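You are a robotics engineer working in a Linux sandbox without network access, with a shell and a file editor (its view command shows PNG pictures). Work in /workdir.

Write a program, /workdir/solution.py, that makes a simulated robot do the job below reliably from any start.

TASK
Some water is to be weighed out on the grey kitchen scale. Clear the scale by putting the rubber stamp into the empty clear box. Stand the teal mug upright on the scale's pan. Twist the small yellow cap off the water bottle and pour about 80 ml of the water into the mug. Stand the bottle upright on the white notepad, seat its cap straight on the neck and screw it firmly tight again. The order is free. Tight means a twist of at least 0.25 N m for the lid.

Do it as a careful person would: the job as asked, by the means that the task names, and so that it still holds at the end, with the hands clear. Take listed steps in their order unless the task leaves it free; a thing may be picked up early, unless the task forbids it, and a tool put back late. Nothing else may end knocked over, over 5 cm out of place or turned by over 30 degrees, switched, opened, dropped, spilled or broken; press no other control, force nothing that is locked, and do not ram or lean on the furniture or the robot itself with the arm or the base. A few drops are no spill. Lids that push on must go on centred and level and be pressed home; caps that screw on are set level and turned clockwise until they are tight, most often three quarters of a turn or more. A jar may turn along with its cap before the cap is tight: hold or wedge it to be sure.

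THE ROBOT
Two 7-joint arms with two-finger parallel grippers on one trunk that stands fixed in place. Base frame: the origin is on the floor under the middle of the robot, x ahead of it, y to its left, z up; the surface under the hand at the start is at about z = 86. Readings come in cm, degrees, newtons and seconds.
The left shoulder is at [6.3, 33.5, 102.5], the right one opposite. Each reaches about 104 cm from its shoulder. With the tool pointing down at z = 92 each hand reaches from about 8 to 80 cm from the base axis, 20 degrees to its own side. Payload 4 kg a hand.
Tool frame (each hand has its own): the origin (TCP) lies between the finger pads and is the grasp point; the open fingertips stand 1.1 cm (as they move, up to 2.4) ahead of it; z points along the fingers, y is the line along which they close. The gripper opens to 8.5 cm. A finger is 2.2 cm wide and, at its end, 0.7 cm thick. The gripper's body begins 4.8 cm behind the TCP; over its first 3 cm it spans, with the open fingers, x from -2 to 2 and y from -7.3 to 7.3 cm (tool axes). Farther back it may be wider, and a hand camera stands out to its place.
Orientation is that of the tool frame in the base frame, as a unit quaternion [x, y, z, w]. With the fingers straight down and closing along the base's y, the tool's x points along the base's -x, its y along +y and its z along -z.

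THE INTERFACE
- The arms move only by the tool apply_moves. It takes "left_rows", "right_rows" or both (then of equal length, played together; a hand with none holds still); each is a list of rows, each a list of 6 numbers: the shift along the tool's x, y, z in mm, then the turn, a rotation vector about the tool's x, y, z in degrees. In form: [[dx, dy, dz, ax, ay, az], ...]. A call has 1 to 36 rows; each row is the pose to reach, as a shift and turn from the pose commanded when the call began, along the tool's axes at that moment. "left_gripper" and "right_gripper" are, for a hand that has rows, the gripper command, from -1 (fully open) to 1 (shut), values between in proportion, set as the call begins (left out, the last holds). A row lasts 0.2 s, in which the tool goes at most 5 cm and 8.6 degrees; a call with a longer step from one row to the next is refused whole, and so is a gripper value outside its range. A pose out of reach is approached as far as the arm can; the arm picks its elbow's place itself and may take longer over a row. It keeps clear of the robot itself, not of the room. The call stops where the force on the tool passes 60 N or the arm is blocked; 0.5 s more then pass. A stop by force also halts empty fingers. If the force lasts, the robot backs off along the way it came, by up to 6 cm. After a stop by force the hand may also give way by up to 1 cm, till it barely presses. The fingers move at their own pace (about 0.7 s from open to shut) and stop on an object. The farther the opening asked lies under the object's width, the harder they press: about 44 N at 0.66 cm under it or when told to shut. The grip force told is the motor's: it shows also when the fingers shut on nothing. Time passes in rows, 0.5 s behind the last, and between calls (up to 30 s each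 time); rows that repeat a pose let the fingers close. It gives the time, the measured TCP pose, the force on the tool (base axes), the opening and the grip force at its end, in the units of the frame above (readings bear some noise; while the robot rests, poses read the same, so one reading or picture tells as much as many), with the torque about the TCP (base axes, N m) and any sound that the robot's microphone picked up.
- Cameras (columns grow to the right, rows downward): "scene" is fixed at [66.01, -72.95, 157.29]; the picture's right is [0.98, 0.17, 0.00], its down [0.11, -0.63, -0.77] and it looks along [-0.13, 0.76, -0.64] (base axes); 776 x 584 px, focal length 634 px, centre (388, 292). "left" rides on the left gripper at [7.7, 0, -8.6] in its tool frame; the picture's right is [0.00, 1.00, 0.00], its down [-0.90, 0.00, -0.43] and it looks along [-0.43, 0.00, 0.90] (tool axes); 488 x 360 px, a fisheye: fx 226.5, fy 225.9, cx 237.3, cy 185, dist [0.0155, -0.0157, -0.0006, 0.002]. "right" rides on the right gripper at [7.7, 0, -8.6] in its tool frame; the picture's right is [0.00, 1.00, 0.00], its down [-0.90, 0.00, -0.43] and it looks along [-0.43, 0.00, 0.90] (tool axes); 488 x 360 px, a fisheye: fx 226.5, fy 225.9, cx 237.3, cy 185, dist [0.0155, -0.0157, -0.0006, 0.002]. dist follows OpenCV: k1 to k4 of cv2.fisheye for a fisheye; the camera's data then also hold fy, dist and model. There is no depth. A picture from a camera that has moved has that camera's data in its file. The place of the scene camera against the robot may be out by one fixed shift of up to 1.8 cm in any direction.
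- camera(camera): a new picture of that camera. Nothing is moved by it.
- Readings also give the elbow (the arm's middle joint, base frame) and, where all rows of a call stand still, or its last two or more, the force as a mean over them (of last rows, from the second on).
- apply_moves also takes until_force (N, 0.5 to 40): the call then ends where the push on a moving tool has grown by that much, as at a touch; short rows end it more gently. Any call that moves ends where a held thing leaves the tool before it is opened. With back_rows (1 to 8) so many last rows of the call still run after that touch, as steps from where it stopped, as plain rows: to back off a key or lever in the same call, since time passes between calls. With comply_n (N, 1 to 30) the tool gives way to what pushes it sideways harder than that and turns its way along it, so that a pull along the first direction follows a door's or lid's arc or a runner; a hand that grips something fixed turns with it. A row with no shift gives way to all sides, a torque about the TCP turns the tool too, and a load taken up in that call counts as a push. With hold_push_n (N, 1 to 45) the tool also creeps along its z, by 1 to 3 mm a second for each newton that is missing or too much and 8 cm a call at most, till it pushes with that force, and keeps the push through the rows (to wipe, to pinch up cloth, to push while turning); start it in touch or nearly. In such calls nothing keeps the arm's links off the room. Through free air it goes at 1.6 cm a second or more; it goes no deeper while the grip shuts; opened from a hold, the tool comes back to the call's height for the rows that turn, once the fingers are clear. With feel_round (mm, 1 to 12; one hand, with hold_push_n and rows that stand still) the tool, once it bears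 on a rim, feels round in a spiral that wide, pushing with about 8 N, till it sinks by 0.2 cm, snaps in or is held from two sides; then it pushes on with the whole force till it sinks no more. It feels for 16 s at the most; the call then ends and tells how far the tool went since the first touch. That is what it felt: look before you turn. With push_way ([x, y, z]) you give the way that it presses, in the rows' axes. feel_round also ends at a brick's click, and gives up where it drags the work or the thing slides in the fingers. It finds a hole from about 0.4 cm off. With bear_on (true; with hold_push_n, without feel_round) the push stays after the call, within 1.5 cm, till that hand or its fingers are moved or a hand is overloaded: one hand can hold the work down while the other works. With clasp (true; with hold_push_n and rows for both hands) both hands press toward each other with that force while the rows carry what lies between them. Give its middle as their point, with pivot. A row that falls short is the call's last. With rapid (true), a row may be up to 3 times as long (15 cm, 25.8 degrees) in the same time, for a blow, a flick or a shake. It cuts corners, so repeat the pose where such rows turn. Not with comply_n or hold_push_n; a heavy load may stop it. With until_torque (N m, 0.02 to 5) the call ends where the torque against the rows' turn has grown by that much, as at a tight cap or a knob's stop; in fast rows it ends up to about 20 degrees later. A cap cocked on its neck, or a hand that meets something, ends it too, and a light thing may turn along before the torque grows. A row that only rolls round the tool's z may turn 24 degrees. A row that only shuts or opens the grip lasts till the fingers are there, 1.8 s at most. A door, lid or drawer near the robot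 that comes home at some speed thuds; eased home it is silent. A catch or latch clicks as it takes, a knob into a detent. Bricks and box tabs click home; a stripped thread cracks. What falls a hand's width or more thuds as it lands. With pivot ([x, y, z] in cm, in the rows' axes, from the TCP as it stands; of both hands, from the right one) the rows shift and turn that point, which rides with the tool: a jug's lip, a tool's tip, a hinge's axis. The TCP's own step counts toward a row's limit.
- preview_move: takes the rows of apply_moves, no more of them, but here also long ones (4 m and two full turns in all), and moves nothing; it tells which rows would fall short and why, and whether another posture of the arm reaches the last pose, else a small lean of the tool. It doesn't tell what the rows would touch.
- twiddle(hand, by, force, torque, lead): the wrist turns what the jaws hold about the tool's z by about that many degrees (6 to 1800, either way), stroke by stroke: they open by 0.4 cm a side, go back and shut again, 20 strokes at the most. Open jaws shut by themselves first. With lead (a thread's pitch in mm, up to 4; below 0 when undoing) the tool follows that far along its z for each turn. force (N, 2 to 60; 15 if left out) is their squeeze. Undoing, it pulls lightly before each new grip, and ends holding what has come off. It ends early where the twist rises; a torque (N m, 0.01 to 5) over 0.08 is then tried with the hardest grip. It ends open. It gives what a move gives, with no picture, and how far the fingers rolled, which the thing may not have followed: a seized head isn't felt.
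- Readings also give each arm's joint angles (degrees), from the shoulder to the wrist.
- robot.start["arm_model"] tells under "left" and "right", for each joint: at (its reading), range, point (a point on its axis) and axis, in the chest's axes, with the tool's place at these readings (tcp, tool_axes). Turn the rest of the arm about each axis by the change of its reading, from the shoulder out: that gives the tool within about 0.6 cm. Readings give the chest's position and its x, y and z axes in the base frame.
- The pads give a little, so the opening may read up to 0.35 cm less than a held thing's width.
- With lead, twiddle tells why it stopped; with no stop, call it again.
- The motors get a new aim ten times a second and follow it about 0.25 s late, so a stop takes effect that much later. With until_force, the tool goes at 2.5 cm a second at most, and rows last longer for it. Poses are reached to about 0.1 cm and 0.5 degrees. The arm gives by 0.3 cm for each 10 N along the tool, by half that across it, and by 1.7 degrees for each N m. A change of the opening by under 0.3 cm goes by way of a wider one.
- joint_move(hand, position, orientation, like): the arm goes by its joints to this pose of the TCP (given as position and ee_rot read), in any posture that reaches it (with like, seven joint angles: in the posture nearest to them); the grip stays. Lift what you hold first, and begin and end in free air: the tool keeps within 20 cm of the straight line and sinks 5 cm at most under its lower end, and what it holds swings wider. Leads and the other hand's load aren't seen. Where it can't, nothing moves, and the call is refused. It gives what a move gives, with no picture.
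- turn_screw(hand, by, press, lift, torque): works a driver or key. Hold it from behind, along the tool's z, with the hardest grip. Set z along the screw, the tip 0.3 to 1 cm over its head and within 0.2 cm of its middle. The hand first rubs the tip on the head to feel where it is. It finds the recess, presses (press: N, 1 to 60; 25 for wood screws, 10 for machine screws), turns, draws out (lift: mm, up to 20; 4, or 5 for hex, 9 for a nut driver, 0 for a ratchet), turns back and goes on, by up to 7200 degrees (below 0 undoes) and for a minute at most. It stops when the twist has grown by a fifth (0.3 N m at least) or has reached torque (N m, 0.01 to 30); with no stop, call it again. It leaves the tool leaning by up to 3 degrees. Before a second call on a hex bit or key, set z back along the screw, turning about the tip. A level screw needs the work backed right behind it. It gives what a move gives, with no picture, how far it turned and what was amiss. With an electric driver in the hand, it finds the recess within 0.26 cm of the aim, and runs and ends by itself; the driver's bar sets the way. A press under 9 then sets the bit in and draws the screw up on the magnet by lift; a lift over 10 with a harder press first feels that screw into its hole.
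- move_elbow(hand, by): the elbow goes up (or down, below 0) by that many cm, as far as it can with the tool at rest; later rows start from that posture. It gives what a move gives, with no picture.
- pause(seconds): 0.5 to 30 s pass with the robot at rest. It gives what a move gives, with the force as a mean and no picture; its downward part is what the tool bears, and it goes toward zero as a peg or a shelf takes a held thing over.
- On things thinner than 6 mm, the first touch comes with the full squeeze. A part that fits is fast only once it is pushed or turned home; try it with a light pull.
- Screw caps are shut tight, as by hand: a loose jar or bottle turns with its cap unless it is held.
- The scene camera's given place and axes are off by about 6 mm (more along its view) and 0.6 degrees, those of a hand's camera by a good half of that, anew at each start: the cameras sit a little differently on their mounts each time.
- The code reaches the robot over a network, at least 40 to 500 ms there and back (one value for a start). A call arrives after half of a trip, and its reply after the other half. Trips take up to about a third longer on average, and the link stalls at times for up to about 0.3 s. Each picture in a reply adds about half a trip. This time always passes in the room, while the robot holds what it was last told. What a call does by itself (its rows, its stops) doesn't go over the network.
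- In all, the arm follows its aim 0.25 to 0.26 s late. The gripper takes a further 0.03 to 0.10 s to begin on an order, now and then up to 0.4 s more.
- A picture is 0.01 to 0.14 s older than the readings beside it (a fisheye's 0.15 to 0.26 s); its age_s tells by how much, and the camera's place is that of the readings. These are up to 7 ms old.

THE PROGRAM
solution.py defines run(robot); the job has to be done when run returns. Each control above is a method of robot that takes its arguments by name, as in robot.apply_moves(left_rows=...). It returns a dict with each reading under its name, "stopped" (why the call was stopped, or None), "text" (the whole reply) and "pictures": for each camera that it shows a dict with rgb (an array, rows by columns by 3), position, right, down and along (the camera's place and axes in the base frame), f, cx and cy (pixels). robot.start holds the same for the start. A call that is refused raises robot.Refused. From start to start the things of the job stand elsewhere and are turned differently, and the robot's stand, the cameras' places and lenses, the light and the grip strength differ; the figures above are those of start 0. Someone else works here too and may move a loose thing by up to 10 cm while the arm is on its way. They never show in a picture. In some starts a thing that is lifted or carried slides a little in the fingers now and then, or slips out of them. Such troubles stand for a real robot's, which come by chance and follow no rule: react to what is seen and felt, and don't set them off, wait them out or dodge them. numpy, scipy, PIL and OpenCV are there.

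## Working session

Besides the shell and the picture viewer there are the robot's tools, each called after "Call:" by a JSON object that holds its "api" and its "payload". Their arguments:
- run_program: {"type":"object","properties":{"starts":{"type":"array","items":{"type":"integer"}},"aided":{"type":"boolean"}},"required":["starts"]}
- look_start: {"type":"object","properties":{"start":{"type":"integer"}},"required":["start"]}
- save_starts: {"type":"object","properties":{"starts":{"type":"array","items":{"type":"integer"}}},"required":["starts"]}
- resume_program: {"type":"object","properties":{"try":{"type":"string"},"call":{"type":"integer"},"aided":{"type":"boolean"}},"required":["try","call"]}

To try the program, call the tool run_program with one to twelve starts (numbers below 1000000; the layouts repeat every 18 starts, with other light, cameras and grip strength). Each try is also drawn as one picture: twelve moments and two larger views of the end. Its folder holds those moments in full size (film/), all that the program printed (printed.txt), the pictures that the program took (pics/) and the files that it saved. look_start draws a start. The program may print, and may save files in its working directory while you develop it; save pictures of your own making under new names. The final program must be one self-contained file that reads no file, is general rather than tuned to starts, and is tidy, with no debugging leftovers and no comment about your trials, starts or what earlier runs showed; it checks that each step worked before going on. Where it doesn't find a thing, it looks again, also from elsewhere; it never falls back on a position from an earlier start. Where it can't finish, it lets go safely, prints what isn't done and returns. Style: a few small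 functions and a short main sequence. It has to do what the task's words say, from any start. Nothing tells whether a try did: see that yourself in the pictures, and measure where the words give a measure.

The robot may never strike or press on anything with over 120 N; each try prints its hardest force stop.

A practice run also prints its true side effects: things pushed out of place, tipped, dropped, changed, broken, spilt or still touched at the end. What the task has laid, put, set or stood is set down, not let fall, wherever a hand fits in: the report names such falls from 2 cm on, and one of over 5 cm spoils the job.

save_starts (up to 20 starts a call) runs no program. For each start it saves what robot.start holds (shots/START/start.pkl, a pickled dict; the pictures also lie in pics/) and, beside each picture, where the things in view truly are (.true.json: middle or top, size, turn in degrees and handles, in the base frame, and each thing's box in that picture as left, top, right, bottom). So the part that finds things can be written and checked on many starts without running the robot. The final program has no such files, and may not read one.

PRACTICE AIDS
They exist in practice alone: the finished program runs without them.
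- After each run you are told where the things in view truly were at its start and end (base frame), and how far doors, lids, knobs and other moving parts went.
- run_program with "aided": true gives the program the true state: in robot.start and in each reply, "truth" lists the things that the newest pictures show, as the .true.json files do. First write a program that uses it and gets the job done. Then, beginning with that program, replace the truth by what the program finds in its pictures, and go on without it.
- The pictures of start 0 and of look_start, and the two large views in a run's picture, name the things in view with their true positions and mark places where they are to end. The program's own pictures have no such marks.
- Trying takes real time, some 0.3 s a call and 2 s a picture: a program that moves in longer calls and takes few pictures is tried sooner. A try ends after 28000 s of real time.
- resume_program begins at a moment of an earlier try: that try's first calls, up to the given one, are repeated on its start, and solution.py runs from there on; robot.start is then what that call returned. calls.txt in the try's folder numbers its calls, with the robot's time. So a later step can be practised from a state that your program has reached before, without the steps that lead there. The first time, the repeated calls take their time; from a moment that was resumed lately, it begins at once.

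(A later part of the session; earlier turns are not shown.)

Call:
{"api": "run_program", "payload": {"starts": [18,19,21,22,24,27,28,29], "aided": true}}

```text
start 18: the program ran to its end; ended at 222 s after 108 calls; force stops 0; side effects: none; picture: runs/005_start18/film.png
truly, at the start (base frame, cm): rubber stamp middle [65.9, 12.1, 91.7], turned -2.0 degrees; plastic box middle [88.3, -7.0, 89.3], turned -8.0 degrees; mug middle [62.3, 42.5, 90.7], turned 31.0 degrees; kitchen scale pan top [60.8, 11.0, 87.8], turned -90.0 degrees; water bottle middle [80.9, -31.7, 96.6], turned -53.0 degrees; notepad middle [46.2, -20.8, 86.4], turned -42.0 degrees; kitchen scale tare button middle [50.4, 5.5, 87.9], slid to -0.0 (shut 0.0, open 0.2)
truly, at the end (base frame, cm): rubber stamp middle [88.4, -6.9, 90.3], turned -8.0 degrees; plastic box middle [88.3, -7.0, 89.3], turned -8.0 degrees; mug middle [62.4, 11.9, 92.5], turned 35.0 degrees; kitchen scale pan top [60.8, 11.0, 87.8], turned -90.0 degrees; water bottle middle [46.3, -21.3, 97.4], turned -9.0 degrees; notepad middle [46.2, -20.8, 86.4], turned -42.0 degrees; lid middle [46.3, -21.3, 107.8], turned 168.0 degrees; kitchen scale tare button middle [50.4, 5.5, 87.9], slid to -0.0 (shut 0.0, open 0.2); kitchen scale middle [59.0, 11.0, 86.9], turned -90.0 degrees
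truly, parts that move: kitchen scale tare button slides from 0 (shut) to 2 (open) mm: -0 at the start, -0 to -0 on the way, -0 at the end; print key slides from 0 (shut) to 2 (open) mm: -0 at the start, -0 to -0 on the way, -0 at the end; label printer switch turns from -10 (shut) to 10 (open) degrees: -10 at the start, -10 to -10 on the way, -10 at the end; spray trigger turns from 0 (shut) to 17 (open) degrees: -0 at the start, -0 to -0 on the way, -0 at the end; label printer lid turns from 0 (shut) to 105 (open) degrees: -0 at the start, -0 to -0 on the way, -0 at the end; top drawer cabinet drawer slides from 0 (shut) to 395 (open) mm: 0 at the start, 0 to 0 on the way, 0 at the end
8.0, 95.85] force=[0.1, -0.3, -0.1] torque=[0.01, 0.02, -0.02] finger_gap=3.16 grip_force=39.1 joint angles=[-39.1, 48.5, -41.3, 78.7, -13.7, 75.1, 110.5]
   rel 77 141.1 lid [0.13 0.05 1.75] tilt 45 gap 3.16 39.1
disp t 143.2 position=[42.32, 25.92, 97.59] force=[0.6, -0.3, 0.1] torque=[-0.03, 0.0, -0.02] finger_gap=3.16 grip_force=39.5 joint angles=[-57.5, 9.5, -46.0, 126.3, -41.5, 40.4, 98.3]
   rel 79 143.2 lid [0.08 0.06 1.76] tilt 35 gap 3.16 39.5
   rel 82 151.5 water bottle [-1.24 -0.02  0.23] tilt 66 gap 6.01 39.1
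tilt t 151.5 position=[49.85, 8.95, 97.8] force=[0.1, -0.1, -4.1] torque=[0.02, -0.14, -0.02] finger_gap=6.01 grip_force=39.1 joint angles=[-11.7, 69.5, -47.9, 84.2, -51.8, 58.5, 65.1]
   rel 85 156.3 water bottle [-1.29 -0.    0.22] tilt 0 gap 6.01 38.9
  stopped: stopped in row 16 (right hand): the force on the tool changed by as much as was asked; the commanded pose now lies on the row's line, as far along as the tool got
  resync [ 0.   -0.01  1.02]
   rel 87 161.5 water bottle [-1.22 -0.02  0.25] tilt 0 gap 6.01 38.4
   rel 89 163.9 lid [0.11 0.03 1.76] tilt 0 gap 3.16 40.1
   rel 91 165.7 lid [ 0.06 -0.07  1.77] tilt 0 gap 3.16 39.3
  stopped: stopped in row 3 (left hand): it sank and bears again, or is held from two sides; the commanded pose is now the measured one
   > stopped in row 3 (left hand): it sank and bears again, or is held from two sides; the commanded pose is now the measured one
felt t 175.3 position=[39.91, 11.34, 109.09] force=[-0.5, -0.6, 1.3] torque=[0.06, 0.01, 0.0] finger_gap=3.16 grip_force=39.9 joint angles=[4.6, 15.8, -36.6, 83.0, 8.4, 84.3, 4.2]
{'name': 'lid', 'centre': [40.0, 11.2, 107.3], 'size': [3.2, 3.2, 1.3], 'yaw': 91.0, 'tilt': 1, 'foot_top_z': [106.6, 108.0]}
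  stopped: the twist at the wrist rose to the torque asked for
   > fingers rolled: 264.0 | strokes: 4 | stopped: the twist at the wrist rose to the torque asked for
{'name': 'lid', 'centre': [39.9, 11.2, 107.1], 'size': [3.2, 3.2, 1.3], 'yaw': 173.0, 'tilt': 1, 'foot_top_z': [106.4, 107.8]}
   rel 104 214.7 water bottle [-1.24  0.01  0.09] tilt 2 gap 5.84 33.4
  stopped: stopped in row 12 (right hand): the force on the tool changed by as much as was asked; the commanded pose now lies on the row's line, as far along as the tool got
  resync [ 0.02 -0.05  1.5 ]
pad t 218.3 position=[46.22, -20.85, 98.8] force=[0.1, -0.3, -4.0] torque=[0.03, 0.0, 0.03] finger_gap=5.84 grip_force=33.6 joint angles=[-56.9, 66.2, -58.4, 101.8, -29.4, 63.1, 123.7]

start 19: the program ran to its end; ended at 211 s after 108 calls; force stops 0; side effects: none; picture: runs/005_start19/film.png
truly, at the start (base frame, cm): rubber stamp middle [62.3, 2.9, 91.7], turned -13.0 degrees; plastic box middle [75.1, -14.7, 89.3], turned -101.0 degrees; mug middle [50.0, 22.9, 90.7], turned 63.0 degrees; kitchen scale pan top [60.8, 6.0, 87.8], turned -90.0 degrees; water bottle middle [39.6, -34.1, 96.6], turned 167.0 degrees; notepad middle [50.1, -15.9, 86.4], turned 170.0 degrees; lid middle [39.6, -34.1, 107.0], turned 167.0 degrees; kitchen scale tare button middle [50.4, 0.5, 87.9], slid to -0.0 (shut 0.0, open 0.2); kitchen scale middle [59.0, 6.0, 86.9], turned -90.0 degrees
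truly, at the end (base frame, cm): rubber stamp middle [75.1, -14.7, 90.3], turned -19.0 degrees; plastic box middle [75.1, -14.7, 89.3], turned -101.0 degrees; mug middle [61.5, 7.5, 92.5], turned 64.0 degrees; kitchen scale pan top [60.8, 6.0, 87.8], turned -90.0 degrees; water bottle middle [50.1, -15.9, 97.4], turned 171.0 degrees; notepad middle [50.1, -15.9, 86.4], turned 170.0 degrees; lid middle [50.1, -15.9, 107.8], turned -14.0 degrees; kitchen scale tare button middle [50.4, 0.5, 87.9], slid to -0.0 (shut 0.0, open 0.2); kitchen scale middle [59.0, 6.0, 86.9], turned -90.0 degrees
truly, parts that move: kitchen scale tare button slides from 0 (shut) to 2 (open) mm: -0 at the start, -0 to -0 on the way, -0 at the end; spray trigger turns from 0 (shut) to 17 (open) degrees: -0 at the start, -0 to -0 on the way, -0 at the end; top drawer cabinet drawer slides from 0 (shut) to 395 (open) mm: 0 at the start, 0 to 0 on the way, 0 at the end; print key slides from 0 (shut) to 2 (open) mm: -0 at the start, -0 to -0 on the way, -0 at the end; label printer switch turns from -10 (shut) to 10 (open) degrees: -10 at the start, -10 to -10 on the way, -10 at the end
41, 23.07, 95.8] force=[0.2, -0.3, 0.9] torque=[0.06, -0.03, -0.01] finger_gap=3.12 grip_force=47.8 joint angles=[-45.7, 63.7, -76.0, 81.2, 16.4, 70.0, 81.8]
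   rel 77 135.7 lid [0.06 0.   1.62] tilt 45 gap 3.12 47.8
disp t 137.7 position=[42.29, 20.97, 97.81] force=[-0.6, 1.0, -0.1] torque=[-0.03, -0.03, 0.01] finger_gap=3.12 grip_force=48.3 joint angles=[-71.7, 25.1, -85.4, 126.9, 0.3, 25.5, 46.9]
   rel 79 137.7 lid [0.01 0.03 1.6 ] tilt 35 gap 3.12 48.3
   rel 82 145.9 water bottle [-1.39  0.07  0.23] tilt 66 gap 5.89 45.7
tilt t 145.9 position=[49.84, 3.89, 97.74] force=[-1.0, -0.3, -4.0] torque=[0.04, -0.2, 0.01] finger_gap=5.89 grip_force=45.7 joint angles=[-19.3, 71.7, -52.8, 86.0, -43.6, 59.2, 61.8]
   rel 85 150.2 water bottle [-1.41 -0.02  0.26] tilt 0 gap 5.89 45.7
  stopped: stopped in row 16 (right hand): the force on the tool changed by as much as was asked; the commanded pose now lies on the row's line, as far along as the tool got
  resync [0.   0.05 1.02]
   rel 87 155.4 water bottle [-1.36 -0.03  0.22] tilt 0 gap 5.89 45.3
   rel 89 157.4 lid [-0.03 -0.05  1.65] tilt 0 gap 3.12 48.3
   rel 91 159.0 lid [0.01 0.   1.61] tilt 0 gap 3.12 47.1
  stopped: stopped in row 3 (left hand): it sank and bears again, or is held from two sides; the commanded pose is now the measured one
   > stopped in row 3 (left hand): it sank and bears again, or is held from two sides; the commanded pose is now the measured one
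felt t 167.1 position=[39.93, 6.2, 108.92] force=[-0.7, 0.7, 0.9] torque=[0.02, 0.03, 0.04] finger_gap=3.12 grip_force=47.5 joint angles=[2.5, 25.1, -56.7, 77.8, 20.9, 87.7, -12.9]
{'name': 'lid', 'centre': [39.9, 6.2, 107.3], 'size': [3.2, 3.2, 1.3], 'yaw': -94.0, 'tilt': 0, 'foot_top_z': [106.7, 108.0]}
  stopped: the twist at the wrist rose to the torque asked for
   > fingers rolled: 264.0 | strokes: 4 | stopped: the twist at the wrist rose to the torque asked for
{'name': 'lid', 'centre': [39.9, 6.2, 107.0], 'size': [3.2, 3.2, 1.3], 'yaw': -9.0, 'tilt': 0, 'foot_top_z': [106.3, 107.7]}
   rel 104 204.7 water bottle [-1.37 -0.04  0.37] tilt 0 gap 5.78 41.4
  stopped: stopped in row 11 (right hand): the force on the tool changed by as much as was asked; the commanded pose now lies on the row's line, as far along as the tool got
  resync [-0.02 -0.02  1.6 ]
pad t 207.9 position=[50.08, -15.92, 98.9] force=[0.0, 1.3, -4.1] torque=[0.03, -0.02, 0.01] finger_gap=5.78 grip_force=41.3 joint angles=[-51.0, 72.6, -66.4, 97.0, -23.2, 56.2, 114.5]

start 21: the program ran to its end; ended at 260 s after 108 calls; force stops 0; side effects: none; picture: runs/005_start21/film.png
truly, at the start (base frame, cm): rubber stamp middle [67.8, 3.4, 91.7], turned 122.0 degrees; plastic box middle [94.4, 0.9, 89.3], turned -70.0 degrees; mug middle [48.7, 45.4, 90.7], turned -116.0 degrees; kitchen scale pan top [60.8, 6.0, 87.8], turned -90.0 degrees; water bottle middle [54.5, -38.8, 96.6], turned -128.0 degrees; notepad middle [67.8, -17.6, 86.4], turned 85.0 degrees; kitchen scale tare button middle [50.4, 0.5, 87.9], slid to -0.0 (shut 0.0, open 0.2); lid middle [54.5, -38.8, 107.0], turned -128.0 degrees; kitchen scale middle [59.0, 6.0, 86.9], turned -90.0 degrees
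truly, at the end (base frame, cm): rubber stamp middle [94.3, 1.0, 90.3], turned 127.0 degrees; plastic box middle [94.4, 0.9, 89.3], turned -70.0 degrees; mug middle [60.0, 4.4, 92.5], turned -116.0 degrees; kitchen scale pan top [60.8, 6.0, 87.8], turned -90.0 degrees; water bottle middle [68.0, -17.7, 97.4], turned -130.0 degrees; notepad middle [67.8, -17.6, 86.4], turned 85.0 degrees; lid middle [68.0, -17.7, 107.8], turned 46.0 degrees; kitchen scale tare button middle [50.4, 0.5, 87.9], slid to -0.0 (shut 0.0, open 0.2); kitchen scale middle [59.0, 6.0, 86.9], turned -90.0 degrees; spray bottle middle [107.0, -30.0, 95.9], turned -90.0 degrees; spray trigger middle [107.0, -26.3, 106.0], turned to -0.0 degrees (shut 0.0, open 17.0); spray head middle [107.0, -28.7, 98.8], turned -90.0 degrees
truly, parts that move: kitchen scale tare button slides from 0 (shut) to 2 (open) mm: -0 at the start, -0 to -0 on the way, -0 at the end; print key slides from 0 (shut) to 2 (open) mm: -0 at the start, -0 to -0 on the way, -0 at the end; label printer switch turns from -10 (shut) to 10 (open) degrees: -10 at the start, -10 to -10 on the way, -10 at the end; spray trigger turns from 0 (shut) to 17 (open) degrees: -0 at the start, -0 to -0 on the way, -0 at the end; label printer lid turns from 0 (shut) to 105 (open) degrees: -0 at the start, -0 to -0 on the way, -0 at the end; stapler arm turns from 0 (shut) to 9 (open) degrees: -0 at the start, -0 to -0 on the way, -0 at the end; top drawer cabinet drawer slides from 0 (shut) to 395 (open) mm: 0 at the start, 0 to 0 on the way, 0 at the end
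3.03, 95.87] force=[-0.2, -0.7, 0.0] torque=[0.01, 0.0, 0.0] finger_gap=3.08 grip_force=48.7 joint angles=[-45.6, 62.7, -74.7, 81.4, 14.9, 69.4, 82.6]
   rel 77 170.1 lid [ 0.05 -0.03  1.56] tilt 46 gap 3.08 48.7
disp t 173.0 position=[42.35, 21.01, 97.82] force=[0.0, -0.2, 0.2] torque=[0.02, -0.01, -0.01] finger_gap=3.08 grip_force=48.4 joint angles=[-71.6, 24.7, -84.5, 126.7, -1.7, 25.8, 49.4]
   rel 79 173.0 lid [-0.02 -0.04  1.6 ] tilt 36 gap 3.08 48.4
   rel 82 182.6 water bottle [-1.41  0.03  0.3 ] tilt 66 gap 5.96 48.3
tilt t 182.6 position=[50.1, 4.22, 97.81] force=[0.7, -0.1, -4.5] torque=[0.05, -0.15, -0.04] finger_gap=5.96 grip_force=48.3 joint angles=[-18.6, 71.3, -51.8, 85.7, -45.1, 59.6, 62.3]
   rel 85 188.2 water bottle [-1.43  0.03  0.27] tilt 0 gap 5.93 48.2
  stopped: stopped in row 16 (right hand): the force on the tool changed by as much as was asked; the commanded pose now lies on the row's line, as far along as the tool got
  resync [-0.02  0.03  1.05]
   rel 87 194.0 water bottle [-1.41 -0.04  0.23] tilt 0 gap 5.93 47.6
   rel 89 196.9 lid [ 0.01 -0.05  1.54] tilt 1 gap 3.08 48.5
   rel 91 198.9 lid [0.02 0.08 1.45] tilt 0 gap 3.08 49.1
  stopped: stopped in row 3 (left hand): it sank and bears again, or is held from two sides; the commanded pose is now the measured one
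   > stopped in row 3 (left hand): it sank and bears again, or is held from two sides; the commanded pose is now the measured one
felt t 209.5 position=[39.66, 6.13, 108.72] force=[0.8, 0.2, 0.1] torque=[-0.07, -0.02, -0.03] finger_gap=3.08 grip_force=49.2 joint angles=[3.0, 25.1, -56.6, 78.2, 21.0, 87.6, -12.9]
{'name': 'lid', 'centre': [39.7, 6.1, 107.3], 'size': [3.2, 3.2, 1.3], 'yaw': -19.0, 'tilt': 0, 'foot_top_z': [106.7, 108.0]}
  stopped: the twist at the wrist rose to the torque asked for
   > fingers rolled: 264.0 | strokes: 4 | stopped: the twist at the wrist rose to the torque asked for
{'name': 'lid', 'centre': [39.7, 6.1, 107.0], 'size': [3.2, 3.2, 1.3], 'yaw': 72.0, 'tilt': 0, 'foot_top_z': [106.4, 107.7]}
   rel 104 250.7 water bottle [-1.4  -0.06  0.26] tilt 1 gap 5.97 47.9
  stopped: stopped in row 12 (right hand): the force on the tool changed by as much as was asked; the commanded pose now lies on the row's line, as far along as the tool got
  resync [0.11 0.   1.64]
pad t 255.4 position=[67.91, -17.6, 98.94] force=[-0.5, 0.3, -2.6] torque=[0.04, 0.0, 0.0] finger_gap=5.97 grip_force=47.8 joint angles=[-44.5, 74.1, -64.2, 82.1, -32.0, 44.8, 113.7]

start 22: the program ran to its end; ended at 231 s after 108 calls; force stops 0; side effects: none; picture: runs/005_start22/film.png
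truly, at the start (base frame, cm): rubber stamp middle [54.5, 3.7, 91.7], turned 135.0 degrees; plastic box middle [86.7, -6.5, 89.3], turned -137.0 degrees; mug middle [54.9, 16.4, 90.7], turned -161.0 degrees; kitchen scale pan top [60.8, 1.0, 87.8], turned -90.0 degrees; water bottle middle [77.1, -32.4, 96.6], turned -175.0 degrees; notepad middle [45.3, -36.6, 86.4], turned 144.0 degrees; kitchen scale tare button middle [50.4, -4.5, 87.9], slid to -0.0 (shut 0.0, open 0.2); kitchen scale middle [59.0, 1.0, 86.9], turned -90.0 degrees; lid middle [77.1, -32.4, 107.0], turned -175.0 degrees
truly, at the end (base frame, cm): rubber stamp middle [86.8, -6.5, 90.3], turned 140.0 degrees; plastic box middle [86.7, -6.5, 89.3], turned -137.0 degrees; mug middle [59.2, 0.5, 92.5], turned -161.0 degrees; kitchen scale pan top [60.8, 1.0, 87.8], turned -90.0 degrees; water bottle middle [45.2, -36.6, 97.4], turned -130.0 degrees; notepad middle [45.3, -36.6, 86.4], turned 144.0 degrees; lid middle [45.2, -36.6, 107.8], turned 45.0 degrees; kitchen scale tare button middle [50.4, -4.5, 87.9], slid to -0.0 (shut 0.0, open 0.2)
truly, parts that move: kitchen scale tare button slides from 0 (shut) to 2 (open) mm: -0 at the start, -0 to -0 on the way, -0 at the end; print key slides from 0 (shut) to 2 (open) mm: -0 at the start, -0 to -0 on the way, -0 at the end; label printer switch turns from -10 (shut) to 10 (open) degrees: -10 at the start, -10 to -10 on the way, -10 at the end; spray trigger turns from 0 (shut) to 17 (open) degrees: -0 at the start, -0 to -0 on the way, -0 at the end; label printer lid turns from 0 (shut) to 105 (open) degrees: -0 at the start, -0 to -0 on the way, -0 at the end; top drawer cabinet drawer slides from 0 (shut) to 395 (open) mm: 0 at the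 start, 0 to 0 on the way, 0 at the end
73] force=[0.6, 0.2, -1.1] torque=[0.01, 0.0, 0.01] finger_gap=3.12 grip_force=43.2 joint angles=[-41.3, 65.2, -78.9, 82.7, 19.9, 66.0, 75.1]
   rel 77 147.9 lid [-0.08 -0.04  1.82] tilt 45 gap 3.12 43.2
disp t 150.6 position=[42.33, 16.05, 97.78] force=[-0.5, 0.0, -0.1] torque=[0.01, -0.02, 0.05] finger_gap=3.12 grip_force=42.1 joint angles=[-60.5, 23.2, -83.0, 126.8, 5.1, 21.6, 34.5]
   rel 79 150.6 lid [-0.02 -0.06  1.91] tilt 34 gap 3.12 42.1
   rel 82 159.4 water bottle [-1.53 -0.03  0.39] tilt 66 gap 5.85 42.6
tilt t 159.4 position=[50.45, -0.82, 97.82] force=[-0.1, -0.2, -5.1] torque=[0.03, -0.16, -0.01] finger_gap=5.85 grip_force=42.6 joint angles=[-22.7, 69.7, -48.8, 85.7, -44.0, 65.7, 62.7]
   rel 85 164.4 water bottle [-1.55  0.03  0.31] tilt 0 gap 5.85 41.8
  stopped: stopped in row 16 (right hand): the force on the tool changed by as much as was asked; the commanded pose now lies on the row's line, as far along as the tool got
  resync [ 0.17 -0.05  1.01]
   rel 87 169.8 water bottle [-1.45  0.02  0.3 ] tilt 0 gap 5.85 41.8
   rel 89 172.3 lid [0.02 0.   1.94] tilt 1 gap 3.12 43.0
   rel 91 174.1 lid [-0.04  0.12  1.8 ] tilt 1 gap 3.12 42.4
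  stopped: stopped in row 3 (left hand): it sank and bears again, or is held from two sides; the commanded pose is now the measured one
   > stopped in row 3 (left hand): it sank and bears again, or is held from two sides; the commanded pose is now the measured one
felt t 182.8 position=[40.09, 1.06, 109.19] force=[1.1, 0.0, 0.7] torque=[-0.03, 0.0, -0.01] finger_gap=3.12 grip_force=42.8 joint angles=[14.4, 28.6, -51.0, 70.5, 22.5, 90.4, -16.7]
{'name': 'lid', 'centre': [40.1, 1.1, 107.3], 'size': [3.2, 3.2, 1.3], 'yaw': -39.0, 'tilt': 0, 'foot_top_z': [106.7, 108.0]}
  stopped: the twist at the wrist rose to the torque asked for
   > fingers rolled: 264.0 | strokes: 4 | stopped: the twist at the wrist rose to the torque asked for
{'name': 'lid', 'centre': [40.1, 1.1, 107.0], 'size': [3.2, 3.2, 1.3], 'yaw': 50.0, 'tilt': 0, 'foot_top_z': [106.4, 107.7]}
   rel 104 223.3 water bottle [-1.49  0.01  0.39] tilt 0 gap 5.78 41.1
  stopped: stopped in row 11 (right hand): the force on the tool changed by as much as was asked; the commanded pose now lies on the row's line, as far along as the tool got
  resync [-0.11 -0.15  1.69]
pad t 227.1 position=[45.19, -36.75, 98.99] force=[0.6, -0.3, -3.9] torque=[0.02, -0.02, -0.03] finger_gap=5.78 grip_force=41.2 joint angles=[-68.4, 70.4, -58.8, 85.0, -17.9, 86.4, 116.8]

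start 24: the program ran to its end; ended at 207 s after 108 calls; force stops 0; side effects: none; picture: runs/005_start24/film.png
truly, at the start (base frame, cm): rubber stamp middle [66.4, 9.1, 91.7], turned -4.0 degrees; plastic box middle [86.5, -15.8, 89.3], turned -138.0 degrees; mug middle [78.4, 26.7, 90.7], turned -55.0 degrees; kitchen scale pan top [65.8, 6.0, 87.8], turned -90.0 degrees; water bottle middle [49.6, -35.5, 96.6], turned -131.0 degrees; notepad middle [47.2, -12.7, 86.4], turned -90.0 degrees; lid middle [49.6, -35.5, 107.0], turned -131.0 degrees; kitchen scale tare button middle [55.4, 0.5, 87.9], slid to -0.0 (shut 0.0, open 0.2)
truly, at the end (base frame, cm): rubber stamp middle [86.4, -15.6, 90.3], turned -13.0 degrees; plastic box middle [86.5, -15.8, 89.3], turned -138.0 degrees; mug middle [67.1, 4.8, 92.5], turned -53.0 degrees; kitchen scale pan top [65.8, 6.0, 87.8], turned -90.0 degrees; water bottle middle [47.3, -12.9, 97.4], turned -129.0 degrees; notepad middle [47.2, -12.7, 86.4], turned -90.0 degrees; lid middle [47.3, -12.9, 108.0], turned -146.0 degrees; kitchen scale tare button middle [55.4, 0.5, 87.9], slid to -0.0 (shut 0.0, open 0.2); kitchen scale middle [64.0, 6.0, 86.9], turned -90.0 degrees
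truly, parts that move: kitchen scale tare button slides from 0 (shut) to 2 (open) mm: -0 at the start, -0 to -0 on the way, -0 at the end; print key slides from 0 (shut) to 2 (open) mm: -0 at the start, -0 to -0 on the way, -0 at the end; spray trigger turns from 0 (shut) to 17 (open) degrees: -0 at the start, -0 to -0 on the way, -0 at the end; label printer switch turns from -10 (shut) to 10 (open) degrees: -10 at the start, -10 to -10 on the way, -10 at the end; label printer lid turns from 0 (shut) to 105 (open) degrees: -0 at the start, -0 to -0 on the way, -0 at the end
5.77] force=[-0.6, 1.2, -0.8] torque=[-0.01, 0.02, -0.05] finger_gap=3.18 grip_force=45.6 joint angles=[-40.0, 69.2, -79.5, 68.9, 22.9, 77.0, 79.1]
   rel 77 140.1 lid [0.09 0.07 1.45] tilt 45 gap 3.18 45.6
disp t 142.4 position=[47.44, 21.03, 97.81] force=[0.3, -0.5, 0.7] torque=[0.04, -0.02, 0.03] finger_gap=3.18 grip_force=45.7 joint angles=[-61.0, 32.0, -79.3, 119.2, 15.1, 27.9, 34.2]
   rel 79 142.4 lid [-0.01 -0.09  1.47] tilt 35 gap 3.18 45.7
   rel 82 150.7 water bottle [-1.45 -0.    0.15] tilt 66 gap 5.96 43.5
tilt t 150.7 position=[55.1, 4.48, 97.79] force=[-0.6, 0.1, -4.4] torque=[0.06, -0.18, -0.02] finger_gap=5.96 grip_force=43.5 joint angles=[-15.5, 74.1, -51.4, 73.4, -41.6, 65.3, 55.5]
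   rel 85 155.5 water bottle [-1.45 -0.04  0.13] tilt 1 gap 5.88 41.6
  stopped: stopped in row 16 (right hand): the force on the tool changed by as much as was asked; the commanded pose now lies on the row's line, as far along as the tool got
  resync [-0.07 -0.05  1.06]
   rel 87 160.6 water bottle [-1.39 -0.03  0.14] tilt 0 gap 5.88 41.6
   rel 89 162.8 lid [-0.01  0.03  1.18] tilt 0 gap 3.18 46.1
   rel 91 164.5 lid [ 0.03  0.01 -1.02] tilt 0 gap 3.0 45.7
  stopped: stopped in row 3 (left hand): it sank and bears again, or is held from two sides; the commanded pose is now the measured one
   > stopped in row 3 (left hand): it sank and bears again, or is held from two sides; the commanded pose is now the measured one
felt t 176.9 position=[44.8, 6.15, 106.27] force=[0.0, -1.0, 0.7] torque=[-0.02, 0.0, 0.02] finger_gap=3.0 grip_force=46.0 joint angles=[8.8, 27.8, -42.9, 74.4, 18.4, 84.4, -5.2]
{'name': 'lid', 'centre': [44.9, 6.1, 107.3], 'size': [3.2, 3.2, 1.3], 'yaw': -45.0, 'tilt': 0, 'foot_top_z': [106.7, 108.0]}
  stopped: the twist at the wrist rose to the torque asked for
   > fingers rolled: 93.0 | strokes: 3 | stopped: the twist at the wrist rose to the torque asked for
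{'name': 'lid', 'centre': [44.8, 6.1, 107.2], 'size': [3.2, 3.2, 1.3], 'yaw': -141.0, 'tilt': 1, 'foot_top_z': [106.5, 107.9]}
   rel 104 200.3 water bottle [-1.44 -0.01  0.21] tilt 1 gap 5.62 41.1
  stopped: stopped in row 12 (right hand): the force on the tool changed by as much as was asked; the commanded pose now lies on the row's line, as far along as the tool got
  resync [-0.02  0.02  1.64]
pad t 203.9 position=[47.18, -12.68, 98.94] force=[-0.2, 1.1, -2.8] torque=[0.07, -0.02, -0.04] finger_gap=5.62 grip_force=40.9 joint angles=[-50.6, 71.8, -67.4, 104.6, -26.1, 48.7, 117.5]

start 27: the program ran to its end; ended at 187 s after 108 calls; force stops 0; side effects: water tipped; picture: runs/005_start27/film.png
truly, at the start (base frame, cm): rubber stamp middle [55.9, 3.8, 91.7], turned -29.0 degrees; plastic box middle [87.1, -7.6, 89.3], turned -173.0 degrees; mug middle [54.9, 33.2, 90.7], turned -108.0 degrees; kitchen scale pan top [60.8, 6.0, 87.8], turned -90.0 degrees; water bottle middle [72.0, -15.8, 96.6], turned 83.0 degrees; notepad middle [42.3, -17.5, 86.4], turned 36.0 degrees; kitchen scale tare button middle [50.4, 0.5, 87.9], slid to -0.0 (shut 0.0, open 0.2); lid middle [72.0, -15.8, 107.0], turned 83.0 degrees; kitchen scale middle [59.0, 6.0, 86.9], turned -90.0 degrees
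truly, at the end (base frame, cm): rubber stamp middle [87.3, -7.4, 90.3], turned -24.0 degrees; plastic box middle [87.1, -7.6, 89.3], turned -173.0 degrees; mug middle [60.3, 4.4, 92.5], turned -104.0 degrees; kitchen scale pan top [60.8, 6.0, 87.8], turned -90.0 degrees; water bottle middle [38.2, 4.9, 89.1], turned 52.0 degrees; notepad middle [42.3, -17.5, 86.4], turned 36.0 degrees; kitchen scale tare button middle [50.4, 0.5, 87.9], slid to -0.0 (shut 0.0, open 0.2); kitchen scale middle [59.0, 6.0, 86.9], turned -90.0 degrees; lid middle [30.1, 11.3, 89.0], turned 52.0 degrees
truly, parts that move: kitchen scale tare button slides from 0 (shut) to 2 (open) mm: -0 at the start, -0 to -0 on the way, -0 at the end; spray trigger turns from 0 (shut) to 17 (open) degrees: -0 at the start, -0 to -0 on the way, -0 at the end; print key slides from 0 (shut) to 2 (open) mm: -0 at the start, -0 to -0 on the way, -0 at the end; label printer switch turns from -10 (shut) to 10 (open) degrees: -10 at the start, -10 to -10 on the way, -10 at the end; top drawer cabinet drawer slides from 0 (shut) to 395 (open) mm: 0 at the start, 0 to 0 on the way, 0 at the end
: the grip shut on nothing
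off t 117.9 position=[31.43, 14.46, 90.47] force=[0.6, -0.5, -0.2] torque=[-0.04, 0.02, -0.04] finger_gap=0.0 grip_force=36.6 joint angles=[90.0, 22.5, 70.4, 123.7, -27.0, 51.6, -75.5]
   rel 67 117.9 lid [-3.42 -0.29  1.45] tilt 90 gap 0.0 36.6
   rel 69 119.6 lid [-3.4  -0.29  5.52] tilt 90 gap 0.0 37.1
   rel 73 125.0 lid [ 0.63 21.56 24.48] tilt 90 gap 0.0 36.7
disp t 126.4 position=[47.31, 25.02, 99.77] force=[0.9, -0.3, -0.1] torque=[0.01, 0.0, 0.02] finger_gap=0.0 grip_force=36.9 joint angles=[0.1, 20.3, 23.1, 107.4, -49.9, 73.0, 126.1]
   rel 75 126.4 lid [ 1.12 19.36 14.98] tilt 90 gap 0.0 36.9
disp t 127.8 position=[54.35, 23.03, 95.97] force=[0.0, 0.9, -0.6] torque=[0.02, 0.02, -0.01] finger_gap=0.0 grip_force=37.0 joint angles=[-3.3, 40.3, 16.1, 83.1, -48.9, 87.2, 134.0]
   rel 77 127.8 lid [ 6.28 21.78 16.14] tilt 90 gap 0.0 37.0
disp t 129.8 position=[42.35, 21.1, 97.81] force=[-0.9, -0.5, 0.0] torque=[0.0, -0.01, 0.0] finger_gap=0.0 grip_force=37.0 joint angles=[13.3, 3.8, 20.6, 129.2, -52.5, 41.7, 100.8]
   rel 79 129.8 lid [-4.26 15.7   7.69] tilt 90 gap 0.0 37.0
   rel 82 139.2 water bottle [-31.55   1.09   6.1 ] tilt 90 gap 0.01 36.6
tilt t 139.2 position=[66.7, 8.26, 103.61] force=[0.9, 0.6, 0.2] torque=[-0.05, 0.0, 0.05] finger_gap=0.01 grip_force=36.6 joint angles=[1.3, 79.4, -43.1, 29.0, -44.5, 86.0, 35.3]
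   rel 85 143.8 water bottle [-30.5   -2.45   6.07] tilt 90 gap 0.01 37.1
   rel 87 150.6 water bottle [-11.82  -1.89   0.75] tilt 90 gap 0.01 36.9
   rel 89 153.0 lid [-0.3  16.71 24.94] tilt 90 gap 0.0 37.2
   rel 91 155.1 lid [1.28 3.3  5.73] tilt 90 gap 0.0 36.7
  resync [-0.56  0.41 -0.53]
   > 
felt t 169.6 position=[38.46, 8.98, 93.09] force=[2.2, -1.1, 4.5] torque=[-0.07, -0.08, -0.03] finger_gap=0.0 grip_force=37.5 joint angles=[42.2, 15.3, 8.7, 112.9, -5.8, 44.0, 16.5]
{'name': 'lid', 'centre': [30.1, 11.3, 89.0], 'size': [3.2, 3.2, 1.3], 'yaw': 52.0, 'tilt': 90, 'foot_top_z': [87.1, 91.0]}
  stopped: the jaws are shut, and hold nothing
   > fingers rolled: 0.0 | strokes: 0 | stopped: the jaws are shut, and hold nothing
{'name': 'lid', 'centre': [30.1, 11.3, 89.0], 'size': [3.2, 3.2, 1.3], 'yaw': 52.0, 'tilt': 90, 'foot_top_z': [87.1, 91.0]}
   rel 104 179.3 water bottle [-9.08 -2.25 24.36] tilt 90 gap 0.01 37.0
pad t 183.2 position=[42.52, -17.56, 97.37] force=[0.8, -0.3, 0.0] torque=[0.02, 0.01, 0.03] finger_gap=0.01 grip_force=36.9 joint angles=[-54.7, 63.8, -53.9, 110.5, -35.9, 58.4, 133.3]

start 28: the program ran to its end; ended at 253 s after 108 calls; force stops 0; side effects: none; picture: runs/005_start28/film.png
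truly, at the start (base frame, cm): rubber stamp middle [59.3, 10.0, 91.7], turned -5.0 degrees; plastic box middle [91.3, -0.7, 89.3], turned -156.0 degrees; mug middle [67.1, 30.4, 90.7], turned -12.0 degrees; kitchen scale pan top [65.8, 6.0, 87.8], turned -90.0 degrees; water bottle middle [85.0, -23.5, 96.6], turned 95.0 degrees; notepad middle [45.9, -34.0, 86.4], turned -12.0 degrees; kitchen scale tare button middle [55.4, 0.5, 87.9], slid to -0.0 (shut 0.0, open 0.2)
truly, at the end (base frame, cm): rubber stamp middle [91.4, -0.6, 90.3], turned -3.0 degrees; plastic box middle [91.3, -0.7, 89.3], turned -156.0 degrees; mug middle [67.4, 5.8, 92.5], turned -14.0 degrees; kitchen scale pan top [65.8, 6.0, 87.8], turned -90.0 degrees; water bottle middle [45.9, -33.0, 97.4], turned 140.0 degrees; notepad middle [45.9, -34.0, 86.4], turned -12.0 degrees; lid middle [45.9, -33.0, 107.8], turned -46.0 degrees; kitchen scale tare button middle [55.4, 0.5, 87.9], slid to -0.0 (shut 0.0, open 0.2); kitchen scale middle [64.0, 6.0, 86.9], turned -90.0 degrees
truly, parts that move: kitchen scale tare button slides from 0 (shut) to 2 (open) mm: -0 at the start, -0 to -0 on the way, -0 at the end; print key slides from 0 (shut) to 2 (open) mm: -0 at the start, -0 to -0 on the way, -0 at the end; label printer switch turns from -10 (shut) to 10 (open) degrees: -10 at the start, -10 to -10 on the way, -10 at the end; spray trigger turns from 0 (shut) to 17 (open) degrees: -0 at the start, -0 to -0 on the way, -0 at the end; label printer lid turns from 0 (shut) to 105 (open) degrees: -0 at the start, -0 to -0 on the way, -0 at the end; top drawer cabinet drawer slides from 0 (shut) to 395 (open) mm: 0 at the start, 0 to 0 on the way, 0 at the end
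.81] force=[0.3, -0.4, -0.3] torque=[0.02, 0.02, -0.02] finger_gap=3.11 grip_force=44.5 joint angles=[-40.0, 68.9, -79.3, 69.0, 22.6, 76.9, 79.2]
   rel 77 163.6 lid [0.04 0.09 1.32] tilt 45 gap 3.11 44.5
disp t 166.4 position=[47.4, 21.02, 97.77] force=[-0.7, 1.0, -0.8] torque=[0.01, 0.0, 0.01] finger_gap=3.11 grip_force=44.1 joint angles=[-60.7, 31.4, -78.3, 119.1, 12.7, 27.9, 36.4]
   rel 79 166.4 lid [ 0.03 -0.06  1.33] tilt 35 gap 3.11 44.1
   rel 82 175.9 water bottle [-1.54  0.03  0.39] tilt 66 gap 5.96 43.4
tilt t 175.9 position=[54.84, 4.18, 97.96] force=[-0.4, 1.3, -4.7] torque=[0.05, -0.19, -0.02] finger_gap=5.96 grip_force=43.4 joint angles=[-13.2, 70.8, -44.2, 73.9, -48.2, 69.1, 58.9]
   rel 85 181.6 water bottle [-1.53  0.04  0.32] tilt 0 gap 5.96 42.1
  stopped: stopped in row 16 (right hand): the force on the tool changed by as much as was asked; the commanded pose now lies on the row's line, as far along as the tool got
  resync [-0.05 -0.04  1.05]
   rel 87 187.3 water bottle [-1.5   0.02  0.37] tilt 0 gap 5.96 42.1
   rel 89 190.2 lid [ 0.03 -0.01  1.16] tilt 1 gap 3.11 44.7
   rel 91 192.1 lid [ 0.03 -0.    1.13] tilt 1 gap 3.11 44.7
  stopped: stopped in row 3 (left hand): it sank and bears again, or is held from two sides; the commanded pose is now the measured one
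   > stopped in row 3 (left hand): it sank and bears again, or is held from two sides; the commanded pose is now the measured one
felt t 202.9 position=[44.67, 6.13, 108.45] force=[1.0, -0.4, 0.2] torque=[-0.02, -0.01, 0.0] finger_gap=3.11 grip_force=44.4 joint angles=[9.5, 27.7, -43.9, 70.6, 19.1, 88.9, -5.2]
{'name': 'lid', 'centre': [44.7, 6.1, 107.3], 'size': [3.2, 3.2, 1.3], 'yaw': -123.0, 'tilt': 0, 'foot_top_z': [106.7, 108.0]}
  stopped: the twist at the wrist rose to the torque asked for
   > fingers rolled: 285.0 | strokes: 4 | stopped: the twist at the wrist rose to the torque asked for
{'name': 'lid', 'centre': [44.8, 6.2, 107.0], 'size': [3.2, 3.2, 1.3], 'yaw': -40.0, 'tilt': 1, 'foot_top_z': [106.4, 107.7]}
   rel 104 244.2 water bottle [-1.64  0.03  0.78] tilt 3 gap 5.8 44.4
  stopped: stopped in row 10 (right hand): the force on the tool changed by as much as was asked; the commanded pose now lies on the row's line, as far along as the tool got
  resync [ 0.08 -0.02  1.99]
pad t 248.4 position=[45.98, -34.02, 99.29] force=[0.6, -0.1, -2.8] torque=[-0.11, -0.05, -0.02] finger_gap=5.8 grip_force=44.4 joint angles=[-64.1, 65.9, -52.5, 87.7, -24.5, 84.7, 122.3]

start 29: the program ran to its end; ended at 268 s after 108 calls; force stops 0; side effects: none; picture: runs/005_start29/film.png
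truly, at the start (base frame, cm): rubber stamp middle [61.9, 4.9, 91.7], turned 96.0 degrees; plastic box middle [80.4, -13.9, 89.3], turned -34.0 degrees; mug middle [30.3, 30.2, 90.7], turned -147.0 degrees; kitchen scale pan top [55.8, 6.0, 87.8], turned -90.0 degrees; water bottle middle [39.9, -34.3, 96.6], turned 9.0 degrees; notepad middle [37.4, -17.2, 86.4], turned 74.0 degrees; lid middle [39.9, -34.3, 107.0], turned 9.0 degrees; kitchen scale tare button middle [45.4, 0.5, 87.9], slid to -0.0 (shut 0.0, open 0.2); kitchen scale middle [54.0, 6.0, 86.9], turned -90.0 degrees
truly, at the end (base frame, cm): rubber stamp middle [80.6, -13.9, 90.3], turned 91.0 degrees; plastic box middle [80.4, -13.9, 89.3], turned -34.0 degrees; mug middle [54.7, 5.4, 92.5], turned -147.0 degrees; kitchen scale pan top [55.8, 6.0, 87.8], turned -90.0 degrees; water bottle middle [37.5, -17.1, 97.4], turned 19.0 degrees; notepad middle [37.4, -17.2, 86.4], turned 74.0 degrees; lid middle [37.5, -17.1, 107.8], turned -165.0 degrees; kitchen scale tare button middle [45.4, 0.5, 87.9], slid to -0.0 (shut 0.0, open 0.2); kitchen scale middle [54.0, 6.0, 86.9], turned -90.0 degrees
truly, parts that move: kitchen scale tare button slides from 0 (shut) to 2 (open) mm: -0 at the start, -0 to -0 on the way, -0 at the end; print key slides from 0 (shut) to 2 (open) mm: -0 at the start, -0 to -0 on the way, -0 at the end; spray trigger turns from 0 (shut) to 17 (open) degrees: -0 at the start, -0 to -0 on the way, -0 at the end; top drawer cabinet drawer slides from 0 (shut) to 395 (open) mm: 0 at the start, 0 to 0 on the way, 0 at the end; label printer switch turns from -10 (shut) to 10 (open) degrees: -10 at the start, -10 to -10 on the way, -10 at the end
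] force=[-0.3, 0.3, 0.1] torque=[0.0, -0.03, -0.03] finger_gap=3.12 grip_force=39.6 joint angles=[-19.2, 35.3, -8.2, 93.1, -37.8, 75.5, 129.4]
   rel 77 175.1 lid [ 0.03 -0.    1.82] tilt 46 gap 3.12 39.6
disp t 178.2 position=[37.34, 20.99, 97.88] force=[-0.6, 0.4, -0.8] torque=[0.0, -0.02, -0.01] finger_gap=3.12 grip_force=39.2 joint angles=[-14.8, -2.5, -7.8, 135.0, -50.3, 41.1, 98.8]
   rel 79 178.2 lid [ 0.07 -0.02  1.85] tilt 35 gap 3.12 39.2
   rel 82 188.1 water bottle [-1.49 -0.04  0.31] tilt 66 gap 5.82 38.3
tilt t 188.1 position=[45.4, 4.36, 97.79] force=[-0.5, 0.6, -4.0] torque=[0.02, -0.17, -0.05] finger_gap=5.82 grip_force=38.3 joint angles=[-21.5, 70.9, -55.4, 95.1, -44.9, 53.1, 65.6]
   rel 85 194.2 water bottle [-1.48  0.02  0.37] tilt 0 gap 5.82 37.9
  stopped: stopped in row 16 (right hand): the force on the tool changed by as much as was asked; the commanded pose now lies on the row's line, as far along as the tool got
  resync [-0.01  0.09  1.05]
   rel 87 200.2 water bottle [-1.46 -0.04  0.34] tilt 0 gap 5.82 38.0
   rel 89 203.7 lid [0.06 0.01 1.85] tilt 1 gap 3.12 40.2
   rel 91 206.0 lid [ 0.02 -0.    1.78] tilt 1 gap 3.12 39.9
  stopped: stopped in row 3 (left hand): it sank and bears again, or is held from two sides; the commanded pose is now the measured one
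   > stopped in row 3 (left hand): it sank and bears again, or is held from two sides; the commanded pose is now the measured one
felt t 217.7 position=[34.83, 6.15, 109.14] force=[0.8, 0.1, -0.2] torque=[-0.02, -0.02, -0.01] finger_gap=3.12 grip_force=39.8 joint angles=[13.6, 15.0, -37.9, 84.0, 8.2, 84.4, -6.6]
{'name': 'lid', 'centre': [34.8, 6.1, 107.3], 'size': [3.2, 3.2, 1.3], 'yaw': 110.0, 'tilt': 0, 'foot_top_z': [106.7, 108.0]}
  stopped: the twist at the wrist rose to the torque asked for
   > fingers rolled: 248.0 | strokes: 4 | stopped: the twist at the wrist rose to the torque asked for
{'name': 'lid', 'centre': [34.8, 6.1, 107.0], 'size': [3.2, 3.2, 1.3], 'yaw': -160.0, 'tilt': 0, 'foot_top_z': [106.3, 107.7]}
   rel 104 258.8 water bottle [-1.45  0.03  0.37] tilt 0 gap 5.82 38.1
  stopped: stopped in row 11 (right hand): the force on the tool changed by as much as was asked; the commanded pose now lies on the row's line, as far along as the tool got
  resync [ 0.12 -0.04  1.67]
pad t 263.6 position=[37.52, -17.24, 98.97] force=[0.2, 0.6, -4.0] torque=[-0.02, 0.0, 0.03] finger_gap=5.82 grip_force=38.2 joint angles=[-65.5, 71.6, -70.3, 119.9, -21.4, 46.7, 118.1]
```

```bash
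cd /workdir; ls -l --time-style=full-iso runs/*/solution.py runs/*/printed.txt | awk '{print $7,$9}' | sort | tail -16; grep -h "MOVED\|SOUND" runs/*/printed.txt | head -40
```

```text
16:47:05.378701715 runs/005_start18/solution.py
16:47:05.465360637 runs/005_start19/solution.py
16:47:06.702936752 runs/005_start21/solution.py
16:47:07.573724735 runs/005_start24/solution.py
16:47:46.075853524 runs/005_start22/solution.py
16:47:48.204154066 runs/005_start27/solution.py
16:47:49.542982203 runs/005_start28/solution.py
16:47:53.462358157 runs/005_start29/solution.py
16:52:41.465897803 runs/005_start27/printed.txt
16:54:26.267510533 runs/005_start24/printed.txt
16:54:27.553510985 runs/005_start18/printed.txt
16:54:28.537511026 runs/005_start19/printed.txt
16:55:00.693512383 runs/005_start22/printed.txt
16:55:37.105513919 runs/005_start21/printed.txt
16:56:00.585514909 runs/005_start28/printed.txt
16:56:21.057515772 runs/005_start29/printed.txt
  SOUND {'heard': 'thud'}
  MOVED 28 61.9 mug [30.3, 30.2, 90.7] -147.0 -> [31.6, 34.4, 90.7] -148.0 L [32.17, 35.09, 100.61] R [50.21, -54.85, 125.02]
  MOVED 29 None mug [31.6, 34.4, 90.7] -148.0 -> [32.8, 38.3, 90.7] -151.0 L [32.17, 35.09, 100.61] R [50.21, -54.85, 125.02]
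```

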